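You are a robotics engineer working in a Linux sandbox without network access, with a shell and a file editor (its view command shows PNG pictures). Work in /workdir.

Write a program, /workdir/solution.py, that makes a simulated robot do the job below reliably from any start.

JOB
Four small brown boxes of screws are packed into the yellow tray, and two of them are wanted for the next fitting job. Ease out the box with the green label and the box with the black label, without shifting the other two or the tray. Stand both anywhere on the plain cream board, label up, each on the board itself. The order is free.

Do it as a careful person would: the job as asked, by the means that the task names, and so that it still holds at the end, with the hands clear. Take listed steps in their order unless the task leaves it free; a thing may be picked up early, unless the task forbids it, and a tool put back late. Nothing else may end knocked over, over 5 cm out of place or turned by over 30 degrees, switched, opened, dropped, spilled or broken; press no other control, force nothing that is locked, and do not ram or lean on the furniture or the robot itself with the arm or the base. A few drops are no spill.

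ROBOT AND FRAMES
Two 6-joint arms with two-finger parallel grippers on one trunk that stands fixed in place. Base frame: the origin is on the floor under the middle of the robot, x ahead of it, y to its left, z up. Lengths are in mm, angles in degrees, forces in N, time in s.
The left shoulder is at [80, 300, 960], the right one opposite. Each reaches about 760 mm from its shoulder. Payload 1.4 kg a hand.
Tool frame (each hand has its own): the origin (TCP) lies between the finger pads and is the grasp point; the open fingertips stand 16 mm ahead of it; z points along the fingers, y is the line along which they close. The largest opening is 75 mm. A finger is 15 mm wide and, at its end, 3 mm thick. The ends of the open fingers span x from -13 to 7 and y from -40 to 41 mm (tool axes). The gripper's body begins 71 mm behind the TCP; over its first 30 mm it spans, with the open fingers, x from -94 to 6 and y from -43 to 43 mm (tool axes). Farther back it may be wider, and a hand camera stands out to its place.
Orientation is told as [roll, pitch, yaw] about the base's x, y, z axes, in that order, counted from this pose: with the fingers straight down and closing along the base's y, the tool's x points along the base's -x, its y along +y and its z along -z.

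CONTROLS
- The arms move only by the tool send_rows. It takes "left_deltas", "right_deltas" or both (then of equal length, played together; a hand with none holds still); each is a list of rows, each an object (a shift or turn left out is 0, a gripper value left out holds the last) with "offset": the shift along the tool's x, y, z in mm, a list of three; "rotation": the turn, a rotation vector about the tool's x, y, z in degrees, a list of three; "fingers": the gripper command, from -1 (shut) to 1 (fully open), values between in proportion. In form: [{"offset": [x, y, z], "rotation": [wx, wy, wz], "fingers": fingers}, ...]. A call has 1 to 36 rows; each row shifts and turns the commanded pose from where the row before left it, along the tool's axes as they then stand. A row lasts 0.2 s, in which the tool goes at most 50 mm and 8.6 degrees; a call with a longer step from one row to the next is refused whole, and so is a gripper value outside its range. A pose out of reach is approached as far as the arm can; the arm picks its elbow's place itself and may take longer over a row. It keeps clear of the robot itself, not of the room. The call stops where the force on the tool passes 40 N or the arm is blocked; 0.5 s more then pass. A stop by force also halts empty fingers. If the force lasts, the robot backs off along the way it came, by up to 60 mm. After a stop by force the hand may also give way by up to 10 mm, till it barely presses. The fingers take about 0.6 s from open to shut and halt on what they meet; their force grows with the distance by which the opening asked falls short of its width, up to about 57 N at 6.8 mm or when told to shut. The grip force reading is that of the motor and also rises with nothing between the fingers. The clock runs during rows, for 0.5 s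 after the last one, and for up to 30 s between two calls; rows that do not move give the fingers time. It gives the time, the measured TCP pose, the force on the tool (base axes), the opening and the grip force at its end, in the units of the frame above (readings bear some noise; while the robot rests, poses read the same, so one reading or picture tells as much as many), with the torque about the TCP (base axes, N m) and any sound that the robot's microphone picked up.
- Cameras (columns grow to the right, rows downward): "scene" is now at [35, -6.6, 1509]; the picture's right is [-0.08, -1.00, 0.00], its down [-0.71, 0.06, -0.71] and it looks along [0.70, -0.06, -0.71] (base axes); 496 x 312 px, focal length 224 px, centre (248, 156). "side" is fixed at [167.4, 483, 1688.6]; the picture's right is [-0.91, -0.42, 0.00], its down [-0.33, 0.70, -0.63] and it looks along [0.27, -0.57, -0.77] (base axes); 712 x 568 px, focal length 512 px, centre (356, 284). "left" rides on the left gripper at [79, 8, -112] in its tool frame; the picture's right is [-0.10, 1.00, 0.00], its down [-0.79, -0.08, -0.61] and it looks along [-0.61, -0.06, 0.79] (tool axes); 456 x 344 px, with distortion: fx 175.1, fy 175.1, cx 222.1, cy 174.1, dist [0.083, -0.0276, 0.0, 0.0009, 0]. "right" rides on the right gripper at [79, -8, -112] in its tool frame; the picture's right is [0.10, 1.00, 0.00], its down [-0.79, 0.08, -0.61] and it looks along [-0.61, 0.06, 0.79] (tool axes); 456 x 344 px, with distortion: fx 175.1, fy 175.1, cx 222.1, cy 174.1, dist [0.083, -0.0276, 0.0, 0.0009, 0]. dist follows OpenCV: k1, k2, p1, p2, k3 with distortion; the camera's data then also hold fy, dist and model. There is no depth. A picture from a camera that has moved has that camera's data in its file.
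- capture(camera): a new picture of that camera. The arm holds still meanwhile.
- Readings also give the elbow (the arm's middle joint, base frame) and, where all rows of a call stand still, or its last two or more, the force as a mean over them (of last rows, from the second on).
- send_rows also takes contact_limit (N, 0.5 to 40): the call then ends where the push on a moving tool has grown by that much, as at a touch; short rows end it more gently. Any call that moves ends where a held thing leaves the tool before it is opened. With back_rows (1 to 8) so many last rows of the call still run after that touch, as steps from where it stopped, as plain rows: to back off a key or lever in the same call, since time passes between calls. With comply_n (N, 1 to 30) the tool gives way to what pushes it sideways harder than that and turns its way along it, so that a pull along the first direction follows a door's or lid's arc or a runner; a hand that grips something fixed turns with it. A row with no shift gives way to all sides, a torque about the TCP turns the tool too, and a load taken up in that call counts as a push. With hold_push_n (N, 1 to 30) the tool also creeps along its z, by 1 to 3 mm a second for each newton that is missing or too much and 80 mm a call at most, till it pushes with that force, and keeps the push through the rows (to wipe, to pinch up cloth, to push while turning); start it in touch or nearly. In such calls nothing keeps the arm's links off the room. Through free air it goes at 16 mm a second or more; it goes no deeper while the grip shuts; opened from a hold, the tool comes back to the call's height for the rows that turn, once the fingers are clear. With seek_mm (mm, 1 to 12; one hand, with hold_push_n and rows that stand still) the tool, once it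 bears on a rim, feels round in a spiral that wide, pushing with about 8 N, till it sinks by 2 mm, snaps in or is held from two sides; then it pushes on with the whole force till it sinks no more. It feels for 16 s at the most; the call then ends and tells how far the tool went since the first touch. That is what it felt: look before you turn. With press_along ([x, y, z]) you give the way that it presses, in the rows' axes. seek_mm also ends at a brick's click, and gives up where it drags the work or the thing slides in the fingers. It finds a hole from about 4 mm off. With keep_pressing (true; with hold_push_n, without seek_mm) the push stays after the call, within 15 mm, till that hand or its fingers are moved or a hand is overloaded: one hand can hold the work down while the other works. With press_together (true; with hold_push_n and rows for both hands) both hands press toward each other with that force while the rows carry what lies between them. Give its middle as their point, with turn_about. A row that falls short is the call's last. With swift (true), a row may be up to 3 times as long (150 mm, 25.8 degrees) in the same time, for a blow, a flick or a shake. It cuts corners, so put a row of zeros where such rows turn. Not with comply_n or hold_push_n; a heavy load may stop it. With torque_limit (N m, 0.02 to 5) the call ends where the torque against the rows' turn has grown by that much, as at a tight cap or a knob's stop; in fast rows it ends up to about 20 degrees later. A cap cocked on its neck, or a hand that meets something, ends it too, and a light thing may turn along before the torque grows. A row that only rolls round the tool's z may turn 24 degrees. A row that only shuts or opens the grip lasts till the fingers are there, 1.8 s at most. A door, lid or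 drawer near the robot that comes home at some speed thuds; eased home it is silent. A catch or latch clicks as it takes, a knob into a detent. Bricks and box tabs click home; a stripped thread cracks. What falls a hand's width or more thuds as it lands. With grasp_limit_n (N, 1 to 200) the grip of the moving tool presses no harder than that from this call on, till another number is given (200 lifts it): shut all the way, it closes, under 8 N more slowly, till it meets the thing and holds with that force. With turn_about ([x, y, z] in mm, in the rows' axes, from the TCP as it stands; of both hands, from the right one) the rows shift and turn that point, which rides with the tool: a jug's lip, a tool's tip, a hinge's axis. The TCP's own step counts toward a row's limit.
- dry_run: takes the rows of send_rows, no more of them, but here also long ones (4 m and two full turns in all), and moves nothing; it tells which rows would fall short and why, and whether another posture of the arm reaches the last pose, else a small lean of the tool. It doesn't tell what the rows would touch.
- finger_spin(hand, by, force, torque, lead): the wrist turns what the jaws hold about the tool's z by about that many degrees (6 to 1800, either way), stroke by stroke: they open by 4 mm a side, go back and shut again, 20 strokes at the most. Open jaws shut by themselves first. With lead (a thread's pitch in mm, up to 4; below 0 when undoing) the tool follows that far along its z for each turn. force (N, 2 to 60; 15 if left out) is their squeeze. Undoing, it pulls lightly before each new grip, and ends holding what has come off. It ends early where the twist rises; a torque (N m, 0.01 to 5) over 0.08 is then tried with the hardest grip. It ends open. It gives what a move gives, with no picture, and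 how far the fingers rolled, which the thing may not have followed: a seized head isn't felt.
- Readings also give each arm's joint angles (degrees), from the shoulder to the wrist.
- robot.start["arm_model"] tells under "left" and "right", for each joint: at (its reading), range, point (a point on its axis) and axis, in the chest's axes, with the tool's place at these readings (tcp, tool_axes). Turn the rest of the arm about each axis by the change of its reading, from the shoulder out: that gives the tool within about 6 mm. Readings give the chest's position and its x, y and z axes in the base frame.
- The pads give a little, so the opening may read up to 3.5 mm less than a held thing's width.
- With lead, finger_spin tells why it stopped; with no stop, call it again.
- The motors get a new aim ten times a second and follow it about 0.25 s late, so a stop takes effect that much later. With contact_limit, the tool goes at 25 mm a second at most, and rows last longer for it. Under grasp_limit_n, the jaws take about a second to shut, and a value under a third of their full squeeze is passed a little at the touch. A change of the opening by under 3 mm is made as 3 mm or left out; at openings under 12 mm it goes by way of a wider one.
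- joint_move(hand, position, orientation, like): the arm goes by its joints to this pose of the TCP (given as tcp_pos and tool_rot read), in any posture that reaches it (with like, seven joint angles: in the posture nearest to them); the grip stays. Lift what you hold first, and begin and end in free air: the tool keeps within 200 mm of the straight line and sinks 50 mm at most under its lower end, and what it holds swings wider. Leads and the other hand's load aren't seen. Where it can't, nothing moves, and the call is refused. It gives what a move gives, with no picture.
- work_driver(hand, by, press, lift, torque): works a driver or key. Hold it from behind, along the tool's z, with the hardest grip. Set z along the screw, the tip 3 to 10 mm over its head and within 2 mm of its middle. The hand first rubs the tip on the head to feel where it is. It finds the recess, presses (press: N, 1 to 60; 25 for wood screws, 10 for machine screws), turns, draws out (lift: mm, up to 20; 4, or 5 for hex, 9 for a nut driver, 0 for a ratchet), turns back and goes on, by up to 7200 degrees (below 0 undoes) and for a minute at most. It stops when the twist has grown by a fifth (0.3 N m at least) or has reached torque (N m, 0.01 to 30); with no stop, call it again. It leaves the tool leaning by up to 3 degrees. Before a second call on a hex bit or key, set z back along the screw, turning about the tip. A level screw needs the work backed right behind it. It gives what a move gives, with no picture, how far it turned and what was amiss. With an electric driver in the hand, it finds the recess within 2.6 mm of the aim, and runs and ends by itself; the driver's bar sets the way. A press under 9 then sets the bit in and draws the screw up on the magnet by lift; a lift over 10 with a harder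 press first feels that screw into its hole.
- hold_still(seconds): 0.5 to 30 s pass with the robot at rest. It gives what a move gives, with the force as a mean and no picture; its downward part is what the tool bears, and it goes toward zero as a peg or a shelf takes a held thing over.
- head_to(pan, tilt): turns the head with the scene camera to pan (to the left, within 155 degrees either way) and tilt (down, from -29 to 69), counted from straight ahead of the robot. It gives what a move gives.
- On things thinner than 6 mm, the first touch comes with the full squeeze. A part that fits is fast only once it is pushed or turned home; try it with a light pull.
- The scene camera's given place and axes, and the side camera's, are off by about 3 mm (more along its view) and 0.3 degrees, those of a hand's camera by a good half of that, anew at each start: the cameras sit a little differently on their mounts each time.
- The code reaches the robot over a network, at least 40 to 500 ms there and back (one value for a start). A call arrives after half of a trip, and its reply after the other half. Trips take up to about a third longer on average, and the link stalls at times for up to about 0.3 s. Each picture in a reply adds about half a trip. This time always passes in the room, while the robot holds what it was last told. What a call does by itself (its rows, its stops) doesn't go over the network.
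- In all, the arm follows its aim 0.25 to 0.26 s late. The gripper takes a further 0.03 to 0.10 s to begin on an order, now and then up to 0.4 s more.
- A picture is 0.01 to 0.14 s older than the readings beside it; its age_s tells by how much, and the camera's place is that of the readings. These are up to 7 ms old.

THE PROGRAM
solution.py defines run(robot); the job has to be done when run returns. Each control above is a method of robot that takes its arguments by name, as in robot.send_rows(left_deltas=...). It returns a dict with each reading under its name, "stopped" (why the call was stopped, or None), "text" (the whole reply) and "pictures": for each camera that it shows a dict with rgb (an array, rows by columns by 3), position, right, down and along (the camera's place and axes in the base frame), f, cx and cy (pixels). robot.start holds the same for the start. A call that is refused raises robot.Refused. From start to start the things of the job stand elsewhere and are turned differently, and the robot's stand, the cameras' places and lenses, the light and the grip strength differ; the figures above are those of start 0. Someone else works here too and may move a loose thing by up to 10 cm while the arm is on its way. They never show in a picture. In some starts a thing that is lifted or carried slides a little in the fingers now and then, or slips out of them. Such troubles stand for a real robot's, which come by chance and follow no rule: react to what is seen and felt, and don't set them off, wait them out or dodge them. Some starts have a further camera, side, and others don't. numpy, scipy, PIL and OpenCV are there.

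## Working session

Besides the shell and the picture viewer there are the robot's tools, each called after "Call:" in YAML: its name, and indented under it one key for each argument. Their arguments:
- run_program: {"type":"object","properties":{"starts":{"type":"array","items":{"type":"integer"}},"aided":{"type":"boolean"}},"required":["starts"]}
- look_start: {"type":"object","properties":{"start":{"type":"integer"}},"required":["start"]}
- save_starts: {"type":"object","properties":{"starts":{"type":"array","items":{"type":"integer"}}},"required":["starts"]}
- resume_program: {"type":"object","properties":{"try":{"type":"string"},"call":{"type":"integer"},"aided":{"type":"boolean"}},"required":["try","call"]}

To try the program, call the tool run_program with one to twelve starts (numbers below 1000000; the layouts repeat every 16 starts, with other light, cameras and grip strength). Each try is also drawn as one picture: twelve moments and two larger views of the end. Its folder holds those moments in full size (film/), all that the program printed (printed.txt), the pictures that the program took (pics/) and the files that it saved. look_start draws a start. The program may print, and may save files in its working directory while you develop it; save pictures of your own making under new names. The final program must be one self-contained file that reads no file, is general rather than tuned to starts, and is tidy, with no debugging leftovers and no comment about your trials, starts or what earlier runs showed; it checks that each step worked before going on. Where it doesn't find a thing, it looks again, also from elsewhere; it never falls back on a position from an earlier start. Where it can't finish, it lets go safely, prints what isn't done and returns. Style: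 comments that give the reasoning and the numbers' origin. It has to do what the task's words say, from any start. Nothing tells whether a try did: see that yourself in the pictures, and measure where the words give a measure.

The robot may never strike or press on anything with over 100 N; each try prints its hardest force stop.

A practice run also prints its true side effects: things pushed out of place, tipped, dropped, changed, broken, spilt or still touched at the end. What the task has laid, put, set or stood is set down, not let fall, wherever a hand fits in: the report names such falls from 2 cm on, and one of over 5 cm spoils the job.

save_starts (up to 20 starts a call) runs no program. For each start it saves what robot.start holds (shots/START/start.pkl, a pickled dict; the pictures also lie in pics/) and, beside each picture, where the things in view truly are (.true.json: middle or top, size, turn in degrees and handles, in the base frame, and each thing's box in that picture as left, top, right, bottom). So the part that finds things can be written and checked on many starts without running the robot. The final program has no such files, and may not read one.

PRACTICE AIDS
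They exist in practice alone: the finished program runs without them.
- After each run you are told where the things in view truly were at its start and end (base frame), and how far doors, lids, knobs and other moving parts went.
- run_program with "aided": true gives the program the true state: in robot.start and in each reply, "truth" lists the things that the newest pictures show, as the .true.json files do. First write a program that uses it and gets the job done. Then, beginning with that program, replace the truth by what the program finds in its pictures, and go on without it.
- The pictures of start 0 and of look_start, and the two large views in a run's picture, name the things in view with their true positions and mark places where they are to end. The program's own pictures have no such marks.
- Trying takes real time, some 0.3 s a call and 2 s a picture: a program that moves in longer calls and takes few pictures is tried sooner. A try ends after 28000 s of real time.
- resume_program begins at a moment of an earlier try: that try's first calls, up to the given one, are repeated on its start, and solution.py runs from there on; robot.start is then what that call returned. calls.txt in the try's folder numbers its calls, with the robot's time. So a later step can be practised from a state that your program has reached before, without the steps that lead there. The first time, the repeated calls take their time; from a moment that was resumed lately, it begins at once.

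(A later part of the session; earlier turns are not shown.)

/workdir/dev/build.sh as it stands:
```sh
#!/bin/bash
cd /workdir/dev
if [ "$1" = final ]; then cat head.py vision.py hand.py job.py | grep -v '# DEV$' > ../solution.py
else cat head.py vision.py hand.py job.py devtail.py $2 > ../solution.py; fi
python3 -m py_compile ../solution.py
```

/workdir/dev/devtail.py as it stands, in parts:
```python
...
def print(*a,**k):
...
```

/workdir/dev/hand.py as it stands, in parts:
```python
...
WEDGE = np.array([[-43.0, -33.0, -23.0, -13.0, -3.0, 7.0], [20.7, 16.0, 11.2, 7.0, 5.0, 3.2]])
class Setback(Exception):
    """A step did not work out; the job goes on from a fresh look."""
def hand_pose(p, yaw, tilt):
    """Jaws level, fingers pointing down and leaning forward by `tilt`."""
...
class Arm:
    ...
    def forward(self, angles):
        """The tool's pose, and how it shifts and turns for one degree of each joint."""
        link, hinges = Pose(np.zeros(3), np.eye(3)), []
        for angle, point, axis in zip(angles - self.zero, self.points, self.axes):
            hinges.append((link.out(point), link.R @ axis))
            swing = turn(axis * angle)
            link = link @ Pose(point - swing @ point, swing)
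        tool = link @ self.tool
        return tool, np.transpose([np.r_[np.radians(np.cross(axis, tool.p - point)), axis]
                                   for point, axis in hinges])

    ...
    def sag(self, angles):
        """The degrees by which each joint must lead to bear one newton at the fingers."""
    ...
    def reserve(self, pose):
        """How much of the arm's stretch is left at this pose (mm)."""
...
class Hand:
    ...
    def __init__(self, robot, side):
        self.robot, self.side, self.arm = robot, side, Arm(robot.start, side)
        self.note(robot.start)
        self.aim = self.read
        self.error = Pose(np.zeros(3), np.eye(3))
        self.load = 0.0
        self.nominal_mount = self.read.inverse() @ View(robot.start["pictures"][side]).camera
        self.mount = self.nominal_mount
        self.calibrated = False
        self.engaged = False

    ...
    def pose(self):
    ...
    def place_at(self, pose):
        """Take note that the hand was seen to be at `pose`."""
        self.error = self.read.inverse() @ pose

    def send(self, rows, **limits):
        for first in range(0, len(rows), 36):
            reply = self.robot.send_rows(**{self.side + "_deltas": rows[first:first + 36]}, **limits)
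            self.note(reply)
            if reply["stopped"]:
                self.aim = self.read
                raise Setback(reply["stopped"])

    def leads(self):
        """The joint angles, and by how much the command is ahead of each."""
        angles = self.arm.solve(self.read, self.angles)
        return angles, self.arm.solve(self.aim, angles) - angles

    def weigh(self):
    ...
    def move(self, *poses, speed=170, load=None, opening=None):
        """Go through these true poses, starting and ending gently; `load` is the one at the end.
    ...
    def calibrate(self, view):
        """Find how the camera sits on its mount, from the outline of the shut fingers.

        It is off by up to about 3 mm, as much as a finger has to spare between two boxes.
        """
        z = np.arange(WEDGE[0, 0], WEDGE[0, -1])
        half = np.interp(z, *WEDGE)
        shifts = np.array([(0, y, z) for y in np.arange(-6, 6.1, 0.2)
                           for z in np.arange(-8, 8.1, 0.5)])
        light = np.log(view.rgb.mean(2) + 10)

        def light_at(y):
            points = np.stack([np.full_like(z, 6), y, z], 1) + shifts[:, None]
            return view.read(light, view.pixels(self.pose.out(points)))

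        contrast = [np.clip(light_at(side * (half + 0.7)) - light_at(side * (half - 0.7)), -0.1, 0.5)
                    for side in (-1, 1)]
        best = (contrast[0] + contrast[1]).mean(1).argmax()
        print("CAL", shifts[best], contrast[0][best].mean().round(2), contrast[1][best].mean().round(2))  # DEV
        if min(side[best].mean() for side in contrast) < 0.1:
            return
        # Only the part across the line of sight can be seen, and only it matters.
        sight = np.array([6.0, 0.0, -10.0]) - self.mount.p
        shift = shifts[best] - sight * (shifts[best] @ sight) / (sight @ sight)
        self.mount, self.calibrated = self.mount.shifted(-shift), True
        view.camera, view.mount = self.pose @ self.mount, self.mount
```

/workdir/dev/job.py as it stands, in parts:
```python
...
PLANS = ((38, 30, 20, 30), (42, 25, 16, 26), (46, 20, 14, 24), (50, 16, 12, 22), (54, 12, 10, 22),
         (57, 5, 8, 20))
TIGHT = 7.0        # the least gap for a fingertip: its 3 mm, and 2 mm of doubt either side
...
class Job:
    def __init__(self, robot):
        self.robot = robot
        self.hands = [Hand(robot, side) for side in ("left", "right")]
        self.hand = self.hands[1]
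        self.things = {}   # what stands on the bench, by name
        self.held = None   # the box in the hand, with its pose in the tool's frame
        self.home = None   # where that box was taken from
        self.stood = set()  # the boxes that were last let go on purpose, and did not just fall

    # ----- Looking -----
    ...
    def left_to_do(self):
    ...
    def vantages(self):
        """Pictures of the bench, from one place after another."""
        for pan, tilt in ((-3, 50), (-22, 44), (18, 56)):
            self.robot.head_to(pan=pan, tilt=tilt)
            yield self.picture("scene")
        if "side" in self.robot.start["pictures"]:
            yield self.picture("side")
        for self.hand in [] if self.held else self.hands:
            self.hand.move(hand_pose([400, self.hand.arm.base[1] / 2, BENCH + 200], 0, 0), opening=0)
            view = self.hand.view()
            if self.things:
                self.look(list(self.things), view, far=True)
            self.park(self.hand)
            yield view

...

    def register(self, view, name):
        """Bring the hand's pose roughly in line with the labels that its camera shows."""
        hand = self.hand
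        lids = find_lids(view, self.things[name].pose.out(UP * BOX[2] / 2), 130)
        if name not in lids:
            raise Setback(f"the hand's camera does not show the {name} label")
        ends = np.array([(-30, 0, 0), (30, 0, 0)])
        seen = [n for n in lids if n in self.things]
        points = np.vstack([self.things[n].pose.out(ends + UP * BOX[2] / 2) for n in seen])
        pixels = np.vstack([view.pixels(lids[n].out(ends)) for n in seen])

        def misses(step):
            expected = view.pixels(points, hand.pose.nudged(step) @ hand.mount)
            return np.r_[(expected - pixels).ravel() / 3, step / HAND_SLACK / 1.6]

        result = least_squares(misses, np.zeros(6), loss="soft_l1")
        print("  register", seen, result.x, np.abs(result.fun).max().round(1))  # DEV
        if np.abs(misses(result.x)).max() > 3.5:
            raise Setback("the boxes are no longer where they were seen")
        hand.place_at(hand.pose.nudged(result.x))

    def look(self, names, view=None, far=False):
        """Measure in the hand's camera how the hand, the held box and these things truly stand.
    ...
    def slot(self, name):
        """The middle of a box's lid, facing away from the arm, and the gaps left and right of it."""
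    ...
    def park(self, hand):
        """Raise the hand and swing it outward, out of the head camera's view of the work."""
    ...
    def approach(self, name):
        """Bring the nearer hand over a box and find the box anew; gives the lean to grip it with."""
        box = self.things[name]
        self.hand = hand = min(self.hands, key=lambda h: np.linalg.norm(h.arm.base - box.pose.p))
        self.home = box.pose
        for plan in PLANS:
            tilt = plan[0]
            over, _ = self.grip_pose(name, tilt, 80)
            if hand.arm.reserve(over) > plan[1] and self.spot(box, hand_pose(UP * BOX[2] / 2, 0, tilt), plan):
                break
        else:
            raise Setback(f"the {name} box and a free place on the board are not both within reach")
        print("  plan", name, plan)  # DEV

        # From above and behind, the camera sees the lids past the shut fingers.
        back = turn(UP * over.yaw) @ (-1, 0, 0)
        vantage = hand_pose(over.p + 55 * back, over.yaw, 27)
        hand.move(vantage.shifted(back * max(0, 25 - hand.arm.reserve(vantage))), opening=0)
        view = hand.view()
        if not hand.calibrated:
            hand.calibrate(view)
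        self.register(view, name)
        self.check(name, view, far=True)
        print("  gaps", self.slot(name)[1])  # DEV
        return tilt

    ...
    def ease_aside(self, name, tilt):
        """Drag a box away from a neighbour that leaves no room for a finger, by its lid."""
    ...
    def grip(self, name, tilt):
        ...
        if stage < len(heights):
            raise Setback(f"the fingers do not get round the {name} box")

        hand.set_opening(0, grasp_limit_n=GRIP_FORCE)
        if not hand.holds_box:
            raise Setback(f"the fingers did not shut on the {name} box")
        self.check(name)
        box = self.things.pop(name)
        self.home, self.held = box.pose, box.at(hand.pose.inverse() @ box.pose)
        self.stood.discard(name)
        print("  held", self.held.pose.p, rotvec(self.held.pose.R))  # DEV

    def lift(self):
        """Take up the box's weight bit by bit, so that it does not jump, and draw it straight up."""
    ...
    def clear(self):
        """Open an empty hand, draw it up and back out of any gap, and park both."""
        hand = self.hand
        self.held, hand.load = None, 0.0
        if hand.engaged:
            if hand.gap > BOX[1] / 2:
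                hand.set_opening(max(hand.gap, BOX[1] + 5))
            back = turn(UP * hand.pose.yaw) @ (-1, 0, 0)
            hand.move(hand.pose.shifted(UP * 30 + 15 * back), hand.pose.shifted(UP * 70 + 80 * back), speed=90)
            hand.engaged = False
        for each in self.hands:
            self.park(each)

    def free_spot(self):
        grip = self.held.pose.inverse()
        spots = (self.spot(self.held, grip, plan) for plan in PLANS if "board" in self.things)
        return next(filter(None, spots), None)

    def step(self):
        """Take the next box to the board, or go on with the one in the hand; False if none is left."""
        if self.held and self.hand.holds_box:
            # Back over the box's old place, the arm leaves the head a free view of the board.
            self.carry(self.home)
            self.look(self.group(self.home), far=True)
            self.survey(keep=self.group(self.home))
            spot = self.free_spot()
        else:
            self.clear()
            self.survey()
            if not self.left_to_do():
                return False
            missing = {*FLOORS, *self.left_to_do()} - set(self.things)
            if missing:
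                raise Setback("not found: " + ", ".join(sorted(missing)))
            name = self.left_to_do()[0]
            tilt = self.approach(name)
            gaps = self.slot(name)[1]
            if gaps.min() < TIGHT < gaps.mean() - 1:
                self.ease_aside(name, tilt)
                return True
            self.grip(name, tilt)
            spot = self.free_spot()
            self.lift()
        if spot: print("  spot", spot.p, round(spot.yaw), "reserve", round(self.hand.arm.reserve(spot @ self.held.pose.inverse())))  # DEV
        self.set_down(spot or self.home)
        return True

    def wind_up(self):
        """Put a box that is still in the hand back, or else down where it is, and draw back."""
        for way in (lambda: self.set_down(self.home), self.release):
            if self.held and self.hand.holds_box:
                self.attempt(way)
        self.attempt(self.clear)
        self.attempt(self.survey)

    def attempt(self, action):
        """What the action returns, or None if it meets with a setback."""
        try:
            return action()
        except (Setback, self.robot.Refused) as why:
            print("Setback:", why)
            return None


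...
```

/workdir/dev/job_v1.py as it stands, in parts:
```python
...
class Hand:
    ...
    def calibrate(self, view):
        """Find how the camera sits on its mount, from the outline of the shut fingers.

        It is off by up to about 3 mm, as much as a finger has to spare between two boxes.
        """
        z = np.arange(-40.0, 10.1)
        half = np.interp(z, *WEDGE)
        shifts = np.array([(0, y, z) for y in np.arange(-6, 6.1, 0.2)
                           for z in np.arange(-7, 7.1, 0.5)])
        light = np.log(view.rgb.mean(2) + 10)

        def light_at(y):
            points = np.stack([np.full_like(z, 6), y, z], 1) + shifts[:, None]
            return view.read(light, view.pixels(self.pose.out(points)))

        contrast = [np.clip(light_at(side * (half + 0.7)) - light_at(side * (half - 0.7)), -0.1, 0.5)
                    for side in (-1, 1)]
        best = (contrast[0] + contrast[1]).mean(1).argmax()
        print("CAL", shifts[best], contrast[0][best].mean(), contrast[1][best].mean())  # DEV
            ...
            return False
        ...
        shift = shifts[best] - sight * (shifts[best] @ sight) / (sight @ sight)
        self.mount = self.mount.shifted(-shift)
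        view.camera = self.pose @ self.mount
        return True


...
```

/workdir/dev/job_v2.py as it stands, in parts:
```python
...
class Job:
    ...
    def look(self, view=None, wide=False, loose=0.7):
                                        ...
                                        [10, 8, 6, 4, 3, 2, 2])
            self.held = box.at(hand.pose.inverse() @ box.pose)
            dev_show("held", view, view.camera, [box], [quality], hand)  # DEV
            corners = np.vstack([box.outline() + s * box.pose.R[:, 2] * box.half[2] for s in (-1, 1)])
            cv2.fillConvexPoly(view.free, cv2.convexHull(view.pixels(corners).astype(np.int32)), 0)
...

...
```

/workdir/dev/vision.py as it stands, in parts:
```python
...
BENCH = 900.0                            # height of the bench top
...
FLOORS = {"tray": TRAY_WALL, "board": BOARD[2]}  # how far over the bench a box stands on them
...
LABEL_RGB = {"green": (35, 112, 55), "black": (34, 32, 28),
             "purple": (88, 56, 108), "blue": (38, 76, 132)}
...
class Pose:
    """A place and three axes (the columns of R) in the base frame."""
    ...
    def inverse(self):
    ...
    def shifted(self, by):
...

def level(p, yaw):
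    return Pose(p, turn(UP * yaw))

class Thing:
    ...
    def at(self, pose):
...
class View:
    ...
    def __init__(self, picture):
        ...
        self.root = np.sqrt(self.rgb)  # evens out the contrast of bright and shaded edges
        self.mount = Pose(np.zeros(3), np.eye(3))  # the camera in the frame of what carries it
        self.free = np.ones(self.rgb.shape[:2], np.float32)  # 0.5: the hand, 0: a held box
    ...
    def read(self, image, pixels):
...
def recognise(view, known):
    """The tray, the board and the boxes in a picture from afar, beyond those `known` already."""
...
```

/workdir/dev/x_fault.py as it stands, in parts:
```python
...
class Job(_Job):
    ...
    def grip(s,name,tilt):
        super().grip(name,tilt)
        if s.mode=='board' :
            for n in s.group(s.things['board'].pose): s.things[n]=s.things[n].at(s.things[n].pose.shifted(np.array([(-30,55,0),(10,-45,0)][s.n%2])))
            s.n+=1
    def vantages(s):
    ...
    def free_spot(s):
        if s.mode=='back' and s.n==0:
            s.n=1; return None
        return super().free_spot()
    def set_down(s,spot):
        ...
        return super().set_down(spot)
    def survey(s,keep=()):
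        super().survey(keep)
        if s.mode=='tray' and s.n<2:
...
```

View /workdir/pics/m0.png

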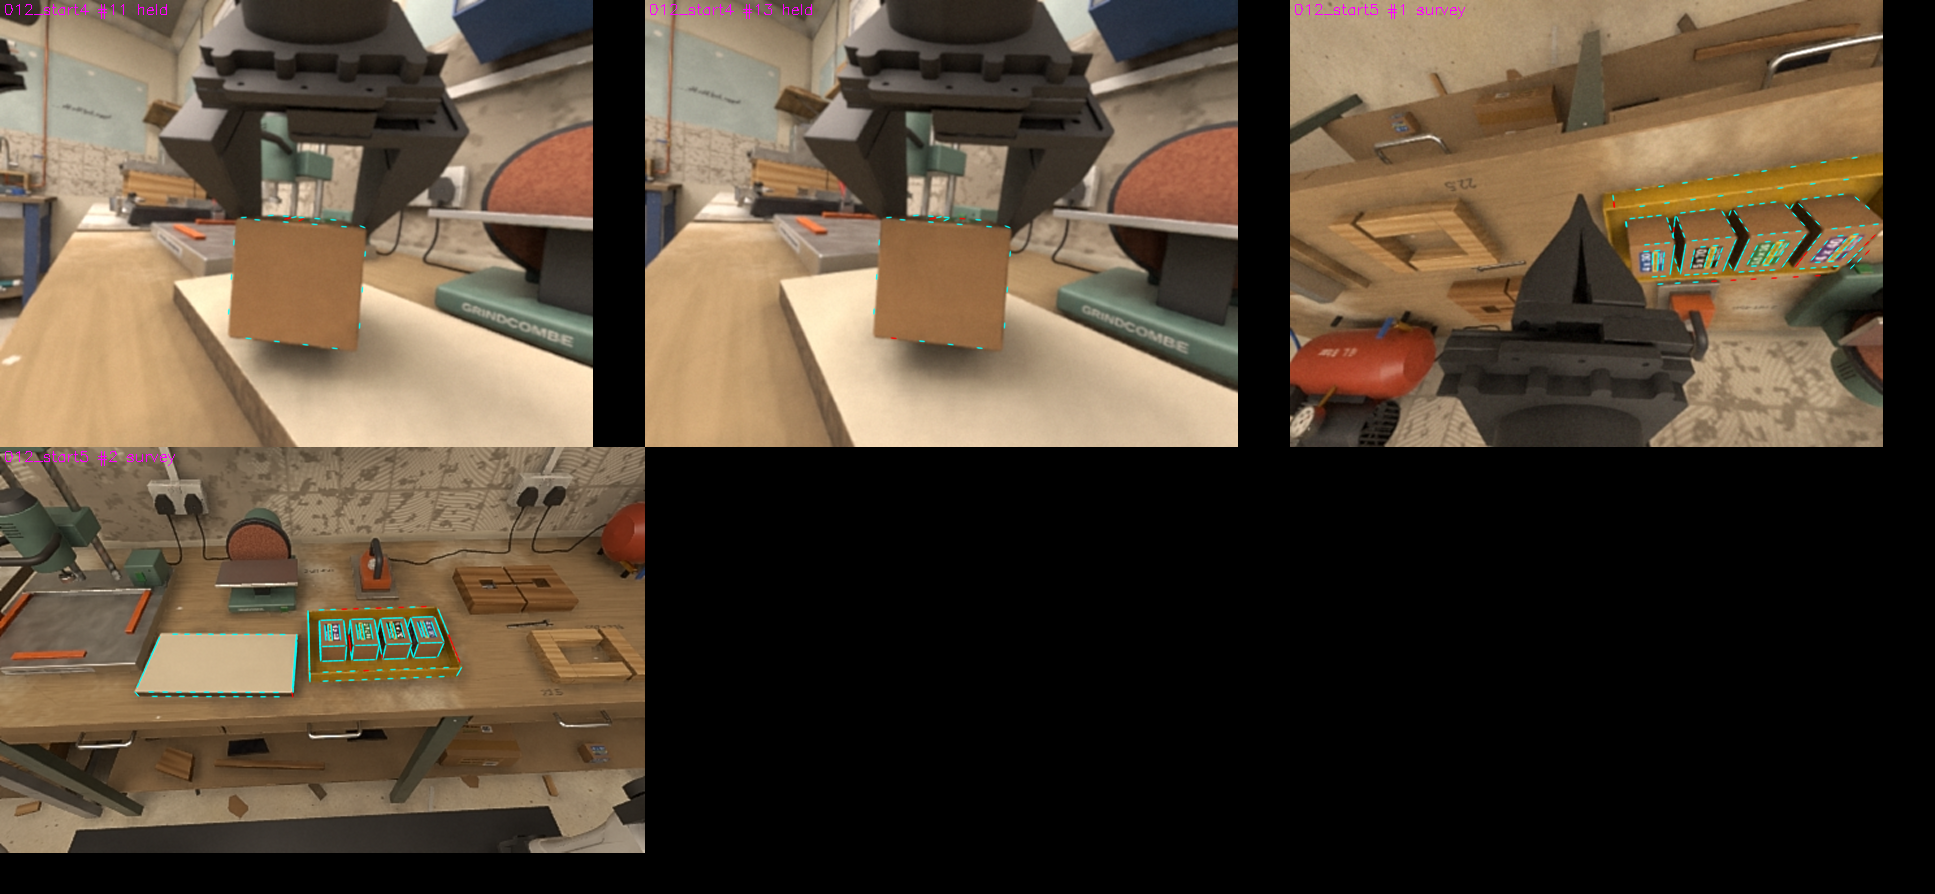

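```bash
cd /workdir/dev; python3 - <<'E'
import pickle,numpy as np,glob,re,collections
L=[e for e in pickle.load(open('../runs/012_start5/log.pkl','rb')) if e[0]=='call']
for i in (10,12):
    e=L[i];print(e[1],len(e[2].get('left_deltas',[])),e[3]['stopped']);print(e[3]['text'][:900]);print([k for k in e[3]])
print(np.round([r['offset']+r['rotation'] for r in L[10][2]['left_deltas']],1))
C=collections.Counter()
for f in glob.glob('../runs/0*/log.pkl'):
    for e in pickle.load(open(f,'rb')):
        if e[0]=='call' and e[1]=='send_rows':
            for l in e[3]['text'].split('\n'):
                if not re.match(r'(clock|left_|right_|chest|head|truth)',l): C[re.sub(r'-?\d+(\.\d+)?','N',l)[:200]]+=1
for k,v in C.most_common(25): print(v,k)
E
```

```text
send_rows 13 None
clock: 16.7
left_tcp_pos: [315.5, 328.4, 1061.6]
left_tool_rot: [1.1, -8.2, 19.2]
left_contact_force: [-4.3, -0.4, -3.5]
left_wrist_torque: [-0.07, -0.06, -0.03]
left_finger_gap: 0.0
left_finger_force: 36.9
left_joint angles: [-6.6, 1.9, 0.0, 82.9, 87.4, 92.9, 12.5]
left_elbow: [89.0, 303.0, 1224.2]
left hand out of reach, approached as far as the arm can: row 6 (row 6: joint 4 at its end (1 is at the shoulder); short by 22.0 mm and 2.0 degrees)
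right_tcp_pos: [250.5, -470.7, 1039.4]
right_tool_rot: [-0.4, -15.2, -35.1]
right_contact_force: [-1.2, 2.6, -1.8]
right_wrist_torque: [-0.02, 0.04, -0.06]
right_finger_gap: 0.0
right_finger_force: 40.1
right_joint angles: [-41.7, -6.5, 0.0, 96.4, 75.0, 88.7, -6.4]
right_elbow: [53.0, -293.9, 1221.8]
left joints allow a turn about the tool's z of: [140.0, -110.0]
chest position: [0.0, -0.0, 959.9]
chest axes: [[1.0, 0.0, 0.0], [0.0, 1.0, 0.0], [0
['stopped', 'text', 'clock', 'left_tcp_pos', 'left_tool_rot', 'left_contact_force', 'left_wrist_torque', 'left_finger_gap', 'left_finger_force', 'left_joint angles', 'left_elbow', 'left hand out of reach, approached as far as the arm can', 'right_tcp_pos', 'right_tool_rot', 'right_contact_force', 'right_wrist_torque', 'right_finger_gap', 'right_finger_force', 'right_joint angles', 'right_elbow', "left joints allow a turn about the tool's z of", 'chest position', 'chest axes', 'head pan, tilt', 'truth', 'pictures']
send_rows 9 None
clock: 20.2
left_tcp_pos: [138.1, 582.4, 983.0]
left_tool_rot: [-18.0, -29.3, 60.5]
left_contact_force: [1.5, -3.9, -1.4]
left_wrist_torque: [-0.11, 0.04, 0.06]
left_finger_gap: 0.0
left_finger_force: 37.4
left_joint angles: [-87.1, -4.7, 0.0, 110.8, 55.3, 61.0, -26.5]
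left_elbow: [60.0, 298.0, 1223.0]
right_tcp_pos: [250.6, -470.8, 1039.5]
right_tool_rot: [-0.4, -15.2, -35.1]
right_contact_force: [-1.3, 2.1, -1.2]
right_wrist_torque: [-0.02, 0.08, -0.05]
right_finger_gap: 0.0
right_finger_force: 40.0
right_joint angles: [-41.7, -6.4, 0.0, 96.4, 74.9, 88.6, -6.4]
right_elbow: [53.0, -293.9, 1221.8]
left joints allow a turn about the tool's z of: [90.0, -150.0]
chest position: [0.0, -0.0, 959.9]
chest axes: [[1.0, 0.0, 0.0], [0.0, 1.0, 0.0], [0.0, 0.0, 1.0]]
head pan, tilt: [17.9, 56.0]
['stopped', 'text', 'clock', 'left_tcp_pos', 'left_tool_rot', 'left_contact_force', 'left_wrist_torque', 'left_finger_gap', 'left_finger_force', 'left_joint angles', 'left_elbow', 'right_tcp_pos', 'right_tool_rot', 'right_contact_force', 'right_wrist_torque', 'right_finger_gap', 'right_finger_force', 'right_joint angles', 'right_elbow', "left joints allow a turn about the tool's z of", 'chest position', 'chest axes', 'head pan, tilt', 'truth', 'pictures']
[[  5.5 -17.7  -6.9  -0.2   0.8   1.7]
 [  3.8 -31.8  -4.1   0.4   1.9   3.2]
 [  2.1 -31.9  -5.6   0.4   1.5   3.2]
 [ -0.3 -32.   -6.2   0.4   1.3   3.2]
 [ -1.9 -32.   -6.    0.4   1.3   3.2]
 [ -3.5 -31.8  -5.8   0.4   1.3   3.2]
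 [ -4.5 -33.3  -5.8   0.9   1.5   3.2]
 [ -6.5 -31.3  -5.3   0.4   1.3   3.2]
 [ -8.1 -30.9  -5.2   0.4   1.3   3.2]
 [ -9.5 -30.4  -5.1   0.4   1.3   3.2]
 [ 11.   -7.8  15.8  -2.7   7.5   1.5]
 [  8.6  -8.8  16.7  -2.7   7.5   1.5]
 [  4.3  -9.3  -0.    0.1   0.1   1.4]]
1931 right joints allow a turn about the tool's z of: [N, N]
80 left joints allow a turn about the tool's z of: [N, N]
28 stops so far: N
17 stopped in row N (right hand): the held thing left the tool; the commanded pose is now the measured one
10 right hand out of reach, approached as far as the arm can: row N (row N: joint N at its end (N is at the shoulder); short by N mm and N degrees)
4 left hand out of reach, approached as far as the arm can: row N (row N: joint N at its end (N is at the shoulder); short by N mm and N degrees)
2 stopped in row N (right hand): the arm was blocked; the commanded pose is now the measured one
2 heard: crack
2 stopped in row N (right hand): the arm was blocked (hand on something outside); the commanded pose is now the measured one
2 stops so far: N, the hardest at N N
1 stopped in row N (right hand): the force on the tool changed by as much as was asked; the commanded pose now lies on the row's line, as far along as the tool got
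1 stopped in row N (right hand): the force on the tool passed its limit at N N (the readings are from after the stop); the commanded pose is now the measured one
```

```bash
cd /workdir/dev; python3 - <<'E'
import pickle,numpy as np,glob,re,collections
for f in sorted(glob.glob('../runs/0*/log.pkl')):
    n=0
    for e in pickle.load(open(f,'rb')):
        if e[0]=='call' and e[1]!='start':
            n+=1
            for l in e[3]['text'].split('\n'):
                if 'out of reach' in l or 'heard' in l or 'blocked' in l: print(f.split('/')[2],n,l.replace('approached as far as the arm can','').replace('(1 is at the shoulder)','')[:130],e[3].get('right_tcp_pos'),e[3].get('right_finger_force'))
E
```

```text
003_start0 19 heard: crack [530.0, -220.8, 958.8] 48.9
003_start0 61 heard: crack [479.4, -120.5, 991.4] 50.0
003_start0 61 stopped in row 10 (right hand): the arm was blocked; the commanded pose is now the measured one [479.4, -120.5, 991.4] 50.0
005_start6 25 stopped in row 3 (right hand): the arm was blocked; the commanded pose is now the measured one [425.9, 177.9, 983.1] 31.4
006_start0 35 stopped in row 1 (right hand): the arm was blocked (hand on something outside); the commanded pose is now the measured one [529.7, 94.9, 944.4] 43.9
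006_start0 46 stopped in row 8 (right hand): the arm was blocked (hand on something outside); the commanded pose is now the measured one [527.3, 94.4, 946.5] 44.3
008_start2 46 right hand out of reach, : row 8 (row 8: joint 4 at its end ; short by 10.0 mm and 0.0 degrees) [476.3, -109.5, 1016.9] 20.6
008_start2 48 right hand out of reach, : row 7 (row 7: joint 4 at its end ; short by 20.0 mm and 1.0 degrees) [492.8, -260.4, 1000.2] 21.0
008_start2 65 right hand out of reach, : row 1 (row 1: joint 4 at its end ; short by 12.0 mm and 1.0 degrees) [571.6, -292.2, 1003.8] 21.8
008_start2 67 right hand out of reach, : row 2 (row 2: joint 4 at its end ; short by 5.0 mm and 2.0 degrees) [586.1, -308.8, 978.6] 1.4
008_start2 78 right hand out of reach, : row 8 (row 8: joint 4 at its end ; short by 29.0 mm and 3.0 degrees) [340.0, -271.0, 1070.9] 0.1
008_start2 81 left hand out of reach, : row 6 (row 6: joint 4 at its end ; short by 23.0 mm and 2.0 degrees) [227.9, -542.4, 972.1] 10.6
008_start3 7 right hand out of reach, : row 4 (row 4: joint 4 at its end ; short by 20.0 mm and 6.0 degrees) [528.0, -292.9, 977.6] 0.0
009_start4 70 right hand out of reach, : row 6 (row 6: joint 4 at its end ; short by 21.0 mm and 2.0 degrees) [310.2, -324.0, 1070.1] 0.0
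009_start4 73 left hand out of reach, : row 6 (row 6: joint 4 at its end ; short by 29.0 mm and 3.0 degrees) [132.8, -578.0, 989.1] 0.0
009_start4 94 right hand out of reach, : row 21 (row 21: joint 4 at its end ; short by 8.0 mm and 5.0 degrees) [307.2, -342.1, 1064.7] 0.2
009_start4 97 left hand out of reach, : row 21 (row 21: joint 4 at its end ; short by 10.0 mm and 6.0 degrees) [140.4, -587.2, 978.1] 8.2
009_start8 69 right hand out of reach, : row 6 (row 6: joint 4 at its end ; short by 23.0 mm and 2.0 degrees) [316.4, -328.4, 1076.1] 0.0
012_start5 10 left hand out of reach, : row 6 (row 6: joint 4 at its end ; short by 22.0 mm and 2.0 degrees) [250.5, -470.7, 1039.4] 40.1
012_start5 13 right hand out of reach, : row 6 (row 6: joint 4 at its end ; short by 23.0 mm and 2.0 degrees) [315.3, -328.8, 1062.5] 39.8
```

```bash
cd /workdir/dev; python3 - <<'E'
import pickle,numpy as np,glob,re,collections
for r,ns in (('008_start3',(5,7)),('008_start2',(45,46,48))):
    L=[e for e in pickle.load(open(f'../runs/{r}/log.pkl','rb')) if e[0]=='call']
    for n in ns: print(r,n,L[n][1],L[n][3].get('right_joint angles'),L[n][3].get('right_tcp_pos'),L[n][3].get('right_tool_rot'))
A=[]
for f in sorted(glob.glob('../runs/01[0-2]*/log.pkl')):
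    if '012_start5' in f: continue
    for e in pickle.load(open(f,'rb')):
        if e[0]=='call' and e[1]=='send_rows' and 'right_deltas' in e[2]: A.append(e[3]['right_joint angles']+e[3]['right_tcp_pos']+e[3]['right_tool_rot'])
A=np.array(A);np.set_printoptions(precision=0,suppress=True,linewidth=200);print(A.min(0),A.max(0));print(A[np.argsort(-A[:,4])[:6]])
print(pickle.load(open('../runs/012_start5/log.pkl','rb'))[0][3]['arm_model']['right']['range'])
E
```

```text
008_start3 5 send_rows [1.0, 27.3, 0.0, 58.4, 67.2, 90.2, 1.0] [511.3, -291.9, 1038.3] [0.3, -27.1, -0.1]
008_start3 7 send_rows [0.8, 50.6, 0.0, 31.4, 85.3, 89.9, 0.0] [528.0, -292.9, 977.6] [0.1, -12.8, 0.8]
008_start2 45 capture None None None
008_start2 46 send_rows [24.3, 42.5, 0.0, 36.8, 84.1, 94.9, 22.6] [476.3, -109.5, 1016.9] [2.0, -17.2, 0.7]
008_start2 48 send_rows [5.7, 41.1, 0.0, 43.0, 84.7, 92.3, 3.5] [492.8, -260.4, 1000.2] [-1.6, -11.4, 2.2]
[ -55.  -14.    0.   46.    0.   78.  -18.  210. -504.  937.   -7.  -60.  -41.] [  57.   47.    0.  118.   78.  114.   24.  594.  205. 1130.   10.  -10.   56.]
[[ -43.   -3.    0.   95.   78.   88.   -7.  243. -470. 1031.    1.  -10.  -36.]
 [ -54.   -7.    0.   94.   78.   84.  -18.  211. -501. 1054.    1.  -17.  -36.]
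 [ -42.   -4.    0.   96.   78.   88.   -7.  244. -465. 1028.    1.  -10.  -35.]
 [ -54.   -7.    0.   93.   78.   84.  -17.  212. -503. 1054.    1.  -17.  -36.]
 [ -54.   -7.    0.   94.   78.   84.  -18.  211. -503. 1053.    1.  -17.  -36.]
 [ -55.   -7.    0.   94.   78.   84.  -18.  210. -504. 1053.    1.  -17.  -36.]]
[[-148.0, 173.0], [-88.0, 118.0], [0.0, 0.0], [2.0, 175.0], [-88.0, 88.0], [2.0, 178.0], [-118.0, 118.0]]
```

```bash
cd /workdir/dev; python3 - <<'E'
def rep(a,b,n=1):
    global s
    assert s.count(a)==n,(s.count(a),a)
    s=s.replace(a,b)
s=open('vision.py').read()
rep('''def level(p, yaw):''','''IDENTITY = Pose(np.zeros(3), np.eye(3))


def level(p, yaw):''')
rep("self.mount = Pose(np.zeros(3), np.eye(3))  #","self.mount = IDENTITY  #")
open('vision.py','w').write(s)

s=open('hand.py').read()
rep("link, hinges = Pose(np.zeros(3), np.eye(3)), []","link, hinges = IDENTITY, []")
rep("self.error = Pose(np.zeros(3), np.eye(3))","self.error = IDENTITY")
rep("        self.calibrated = False\n","")
rep("self.mount, self.calibrated = self.mount.shifted(-shift), True","self.mount = self.mount.shifted(-shift)")
rep("half = np.interp(z, *WEDGE)","half = np.interp(z, *WEDGE) + self.gap / 2")
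rep('''                raise Setback(reply["stopped"])
''','''                raise Setback(reply["stopped"])
            if "out of reach" in reply["text"]:
                # The remaining rows were dropped, and the command leads by the load alone.
                angles, _ = self.leads()
                self.aim, _ = self.arm.forward(angles + self.load * self.arm.sag(angles))
                raise Setback("a pose is out of the arm's reach")
''')
rep('''        """Take note that the hand was seen to be at `pose`."""
''','''        """Take note that the hand was seen to be at `pose`."""
        # The motors and the head camera are each off by 15 mm at most.
        if np.linalg.norm(pose.p - self.read.p) > 40:
            raise Setback("the things have been moved")
''')
open('hand.py','w').write(s)

s=open('job.py').read()
rep('''        self.home = None   # where that box was taken from
''','''        self.home = None   # where that box was taken from
        self.home_error = None  # the hand's error as it was measured there
''')
a=s.index("        for self.hand in [] if self.held");b=s.index("    def register(self")
s=s[:a]+'''        for self.hand in self.hands:
            # A lean of 15 degrees keeps the wrist off its stop at this height.
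            self.hand.move(hand_pose([380, self.hand.arm.base[1] / 2, BENCH + 150], 0, 15), opening=0)
            view = self.hand.view()
            if self.things:
                self.look(list(self.things), view, far=True)
            self.park(self.hand)
            yield view

    def survey(self):
        """Find the things afresh, and look on till all six are seen."""
        self.things = {}
        for view in self.vantages():
            self.things = recognise(view, self.things)
            if len(self.things) == len(FLOORS) + len(LABEL_RGB):
                break

'''+s[b:]
rep('''        if not hand.calibrated:
            hand.calibrate(view)
''','''        hand.calibrate(view)
''')
rep('''        self.home, self.held = box.pose, box.at(hand.pose.inverse() @ box.pose)
''','''        self.held = box.at(hand.pose.inverse() @ box.pose)
        self.home, self.home_error = box.pose, hand.error
''')
rep('''        for each in self.hands:
            self.park(each)
''','''        for each in self.hands:
            each.error = IDENTITY
            self.park(each)
''')
a=s.index("    def free_spot(self");b=s.index("    def attempt(self")
s=s[:a]+'''    def free_spot(self):
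        grip = self.held.pose.inverse()
        spot = next(filter(None, (self.spot(self.held, grip, plan) for plan in PLANS)), None)
        if not spot:
            raise Setback("no free place on the board is within reach")
        print("  spot", spot.p, round(spot.yaw), "reserve", round(self.hand.arm.reserve(spot @ grip)))  # DEV
        return spot

    def put_back(self):
        """Stand a box that is still in the hand where it came from."""
        if self.held and self.hand.holds_box:
            self.hand.error = self.home_error
            self.set_down(self.home)

    def step(self):
        """Begin with empty hands and a fresh look, and take the next box to the board.

        Gives False when none is left.
        """
        self.put_back()
        self.clear()
        self.survey()
        if not self.left_to_do():
            return False
        name = self.left_to_do()[0]
        missing = {*FLOORS, name} - set(self.things)
        if missing:
            raise Setback("not found: " + ", ".join(sorted(missing)))
        tilt = self.approach(name)
        gaps = self.slot(name)[1]
        if gaps.min() < TIGHT < gaps.mean() - 1:
            self.ease_aside(name, tilt)
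        else:
            self.grip(name, tilt)
            spot = self.free_spot()
            self.lift()
            self.set_down(spot)
        return True

    def wind_up(self):
        """Put a box that is still in the hand back, or else down where it is, and draw back."""
        self.attempt(self.put_back)
        if self.held and self.hand.holds_box:
            self.attempt(self.release)
        self.attempt(self.clear)
        self.attempt(self.survey)

'''+s[b:]
open('job.py','w').write(s)

s=open('x_fault.py').read()
rep("if s.mode=='board' :","if s.mode=='board' and s.n in (0,2):")
rep("[(-30,55,0),(10,-45,0)][s.n%2])))\n            s.n+=1","[(-30,55,0),(10,-75,0)][s.n//2])))\n        if s.mode=='board': s.n+=1")
rep("s.n=1; return None","s.n=1; raise Setback('forced')")
rep("def survey(s,keep=()):\n        super().survey(keep)","def survey(s):\n        super().survey()")
open('x_fault.py','w').write(s)
E
./build.sh dev x_fault.py
```

```text
(no output)
```

Call:
run_program:
  starts: [4,5,6]
  aided: true

```text
start 4: the program ran to its end; ended at 418 s after 281 calls; force stops 0; side effects: none; picture: runs/013_start4/film.png
truly, at the start (base frame, mm): box of three and a half by sixteen screws middle [530.0, -223.0, 930.0], turned 180.0 degrees; cream panel offcut middle [531.0, 99.0, 909.0], turned -179.0 degrees; box of five by seventy screws middle [530.0, -297.0, 930.0], turned 180.0 degrees; parts tray middle [530.0, -260.0, 917.0], turned 90.0 degrees; box of four by thirty screws middle [530.0, -371.0, 930.0], turned 180.0 degrees; box of four by forty screws middle [530.0, -149.0, 930.0], turned -180.0 degrees; abrasives drawer middle [589.0, 386.0, 782.0], slid to 0.0 (shut 0.0, open 336.0); edging drawer middle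 [589.0, -147.0, 782.0], slid to 0.0 (shut 0.0, open 336.0); hinge borer middle [660.0, 500.0, 1089.0], turned -90.0 degrees; dowelled frame middle [470.0, -721.0, 915.0], turned -90.0 degrees; disc sander switch middle [657.0, -30.0, 917.0], turned to -8.0 degrees (shut -8.0, open 8.0)
truly, at the end (base frame, mm): box of three and a half by sixteen screws middle [518.0, 93.0, 945.0], turned -139.0 degrees; cream panel offcut middle [531.0, 99.0, 909.0], turned -179.0 degrees; box of five by seventy screws middle [507.0, -300.0, 930.0], turned -179.0 degrees; box of four by thirty screws middle [530.0, -372.0, 930.0], turned -180.0 degrees; dowelled frame middle [470.0, -721.0, 915.0], turned -90.0 degrees; parts tray middle [530.0, -260.0, 917.0], turned 90.0 degrees; open-ended spanner middle [585.0, -671.0, 902.0], turned -86.0 degrees; borer clamp arm middle [630.0, 677.0, 1014.0], turned to 84.4 degrees (shut -2.0, open 87.0); abrasives drawer middle [589.0, 386.0, 782.0], slid to 0.0 (shut 0.0, open 336.0); hinge borer middle [660.0, 500.0, 1089.0], turned -90.0 degrees; box of four by forty screws middle [530.0, -149.0, 930.0], turned 180.0 degrees; frame stile middle [470.0, -834.0, 915.0], slid to 0.0 (shut 0.0, open 12.0); hinge borer bit middle [698.0, 500.0, 1015.0], turned to 0.0 degrees (shut 0.0, open 360.0)
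truly, parts that move: abrasives drawer slides from 0 (shut) to 336 (open) mm: 0 at the start, 0 to 0 on the way, 0 at the end; edging drawer slides from 0 (shut) to 336 (open) mm: 0 at the start, 0 to 0 on the way, 0 at the end; disc sander switch turns from -8 (shut) to 8 (open) degrees: -8 at the start, -8 to -8 on the way, -8 at the end; borer clamp arm turns from -2 (shut) to 87 (open) degrees: 84.4 at the start, 84.4 to 84.4 on the way, 84.4 at the end; edging iron dial turns from 0 (shut) to 120 (open) degrees: 0 at the start, 0 to 0 on the way, 0 at the end; disc sander disc turns from 0 (shut) to 360 (open) degrees: -0 at the start, -0 to -0 on the way, -0 at the end; worktop bolt nut turns from 0 (shut) to 1080 (open) degrees: -0 at the start, -0 to -0 on the way, -0 at the end; hinge borer switch turns from -8 (shut) to 8 (open) degrees: -8 at the start, -8 to -8 on the way, -8 at the end
Setback: MODE board (531, 99)
Setback: the place for the box is no longer where it was seen
Setback: no free place on the board is within reach
Setback: the box does not get to its place
Setback: the box does not get to its place
Setback: the box does not get to its place
Setback: the box does not get to its place
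Setback: the box does not get to its place
Setback: the box does not get to its place
Setback: the box does not get to its place
Setback: the box does not get to its place
Setback: the box does not get to its place
Setback: the box does not get to its place
Setback: the box does not get to its place
Setback: the box does not get to its place
Not done: the box with the black label was not seen standing on the board.

start 5: the program ran to its end; ended at 167 s after 79 calls; force stops 0; side effects: none; picture: runs/013_start5/film.png
truly, at the start (base frame, mm): box of three and a half by sixteen screws middle [530.0, -123.0, 930.0], turned 180.0 degrees; cream panel offcut middle [488.0, 210.0, 909.0], turned -3.0 degrees; box of five by seventy screws middle [530.0, -197.0, 930.0], turned 180.0 degrees; box of four by thirty screws middle [530.0, -271.0, 930.0], turned 180.0 degrees; parts tray middle [530.0, -160.0, 917.0], turned 90.0 degrees; box of four by forty screws middle [530.0, -49.0, 930.0], turned -180.0 degrees; dowelled frame middle [470.0, -621.0, 915.0], turned -90.0 degrees; abrasives drawer middle [589.0, 486.0, 782.0], slid to 0.0 (shut 0.0, open 336.0); open-ended spanner middle [585.0, -571.0, 902.0], turned -86.0 degrees; edging drawer middle [589.0, -47.0, 782.0], slid to 0.0 (shut 0.0, open 336.0); disc sander switch middle [657.0, 70.0, 917.0], turned to -8.0 degrees (shut -8.0, open 8.0)
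truly, at the end (base frame, mm): box of three and a half by sixteen screws middle [464.0, 200.0, 945.0], turned -130.0 degrees; cream panel offcut middle [488.0, 210.0, 909.0], turned -3.0 degrees; box of five by seventy screws middle [495.0, 109.0, 945.0], turned -137.0 degrees; dowelled frame middle [470.0, -621.0, 915.0], turned -90.0 degrees; box of four by thirty screws middle [530.0, -271.0, 930.0], turned 180.0 degrees; frame stile middle [470.0, -734.0, 915.0], slid to 0.0 (shut 0.0, open 12.0); open-ended spanner middle [585.0, -571.0, 902.0], turned -86.0 degrees; abrasives drawer middle [589.0, 486.0, 782.0], slid to 0.0 (shut 0.0, open 336.0); parts tray middle [530.0, -160.0, 917.0], turned 90.0 degrees
truly, parts that move: abrasives drawer slides from 0 (shut) to 336 (open) mm: 0 at the start, 0 to 0 on the way, 0 at the end; edging drawer slides from 0 (shut) to 336 (open) mm: 0 at the start, 0 to 0 on the way, 0 at the end; disc sander switch turns from -8 (shut) to 8 (open) degrees: -8 at the start, -8 to -8 on the way, -8 at the end; frame stile slides from 0 (shut) to 12 (open) mm: 0 at the start, 0 to 0 on the way, 0 at the end; disc sander disc turns from 0 (shut) to 360 (open) degrees: -0 at the start, -0 to -0 on the way, -0 at the end; edging iron dial turns from 0 (shut) to 120 (open) degrees: 0 at the start, 0 to 0 on the way, 0 at the end; worktop bolt nut turns from 0 (shut) to 1080 (open) degrees: -0 at the start, -0 to -0 on the way, -0 at the end; hinge borer switch turns from -8 (shut) to 8 (open) degrees: -8 at the start, -8 to -8 on the way, -8 at the end
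Setback: MODE hand (488, 210)
Setback: not found: green, tray
Done: both boxes stand on the board.

start 6: the program ran to its end; ended at 149 s after 97 calls; force stops 0; side effects: none; picture: runs/013_start6/film.png
truly, at the start (base frame, mm): box of three and a half by sixteen screws middle [480.0, -173.0, 930.0], turned 180.0 degrees; cream panel offcut middle [451.0, 157.0, 909.0], turned -180.0 degrees; box of five by seventy screws middle [480.0, -247.0, 930.0], turned 180.0 degrees; box of four by thirty screws middle [480.0, -321.0, 930.0], turned 180.0 degrees; dowelled frame middle [420.0, -671.0, 915.0], turned -90.0 degrees; open-ended spanner middle [535.0, -621.0, 902.0], turned -86.0 degrees; parts tray middle [480.0, -210.0, 917.0], turned 90.0 degrees; abrasives drawer middle [539.0, 436.0, 782.0], slid to 0.0 (shut 0.0, open 336.0); frame stile middle [420.0, -784.0, 915.0], slid to 0.0 (shut 0.0, open 12.0); hinge borer switch middle [697.0, 405.0, 968.0], turned to -8.0 degrees (shut -8.0, open 8.0); hinge borer middle [610.0, 550.0, 1089.0], turned -90.0 degrees; hinge borer bit middle [648.0, 550.0, 1015.0], turned to 0.0 degrees (shut 0.0, open 360.0); disc sander switch middle [607.0, 20.0, 917.0], turned to -8.0 degrees (shut -8.0, open 8.0); box of four by forty screws middle [480.0, -99.0, 930.0], turned -180.0 degrees; worktop bolt nut middle [660.0, -553.0, 928.0], turned to -0.0 degrees (shut 0.0, open 1080.0); worktop joint middle [660.0, -577.0, 919.0], turned -90.0 degrees
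truly, at the end (base frame, mm): box of three and a half by sixteen screws middle [441.0, 162.0, 945.0], turned -129.0 degrees; cream panel offcut middle [451.0, 157.0, 909.0], turned -180.0 degrees; box of five by seventy screws middle [461.0, 55.0, 945.0], turned -154.0 degrees; box of four by thirty screws middle [480.0, -321.0, 930.0], turned 180.0 degrees; dowelled frame middle [420.0, -671.0, 915.0], turned -90.0 degrees; open-ended spanner middle [535.0, -621.0, 902.0], turned -86.0 degrees; parts tray middle [480.0, -210.0, 917.0], turned 90.0 degrees; frame stile middle [420.0, -784.0, 915.0], slid to 0.0 (shut 0.0, open 12.0); abrasives drawer middle [539.0, 436.0, 782.0], slid to 0.0 (shut 0.0, open 336.0); hinge borer middle [610.0, 550.0, 1089.0], turned -90.0 degrees; hinge borer bit middle [648.0, 550.0, 1015.0], turned to 0.0 degrees (shut 0.0, open 360.0); worktop bolt nut middle [660.0, -553.0, 928.0], turned to -0.0 degrees (shut 0.0, open 1080.0); worktop joint middle [660.0, -577.0, 919.0], turned -90.0 degrees; hinge borer head middle [675.0, 550.0, 1117.0], slid to -0.0 (shut 0.0, open 69.0); box of four by forty screws middle [481.0, -97.0, 930.0], turned 179.0 degrees
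truly, parts that move: abrasives drawer slides from 0 (shut) to 336 (open) mm: 0 at the start, 0 to 0 on the way, 0 at the end; frame stile slides from 0 (shut) to 12 (open) mm: 0 at the start, 0 to 0 on the way, 0 at the end; hinge borer switch turns from -8 (shut) to 8 (open) degrees: -8 at the start, -8 to -8 on the way, -8 at the end; hinge borer bit turns from 0 (shut) to 360 (open) degrees: 0 at the start, 0 to 0 on the way, 0 at the end; disc sander switch turns from -8 (shut) to 8 (open) degrees: -8 at the start, -8 to -8 on the way, -8 at the end; worktop bolt nut turns from 0 (shut) to 1080 (open) degrees: -0 at the start, -0 to -0 on the way, -0 at the end; hinge borer head slides from 0 (shut) to 69 (open) mm: -0 at the start, -0 to -0 on the way, -0 at the end; borer toggle clamp turns from 0 (shut) to 85 (open) degrees: 85 at the start, 85 to 85 on the way, 85 at the end
Setback: MODE back (451, 157)
Setback: forced
Done: both boxes stand on the board.
```

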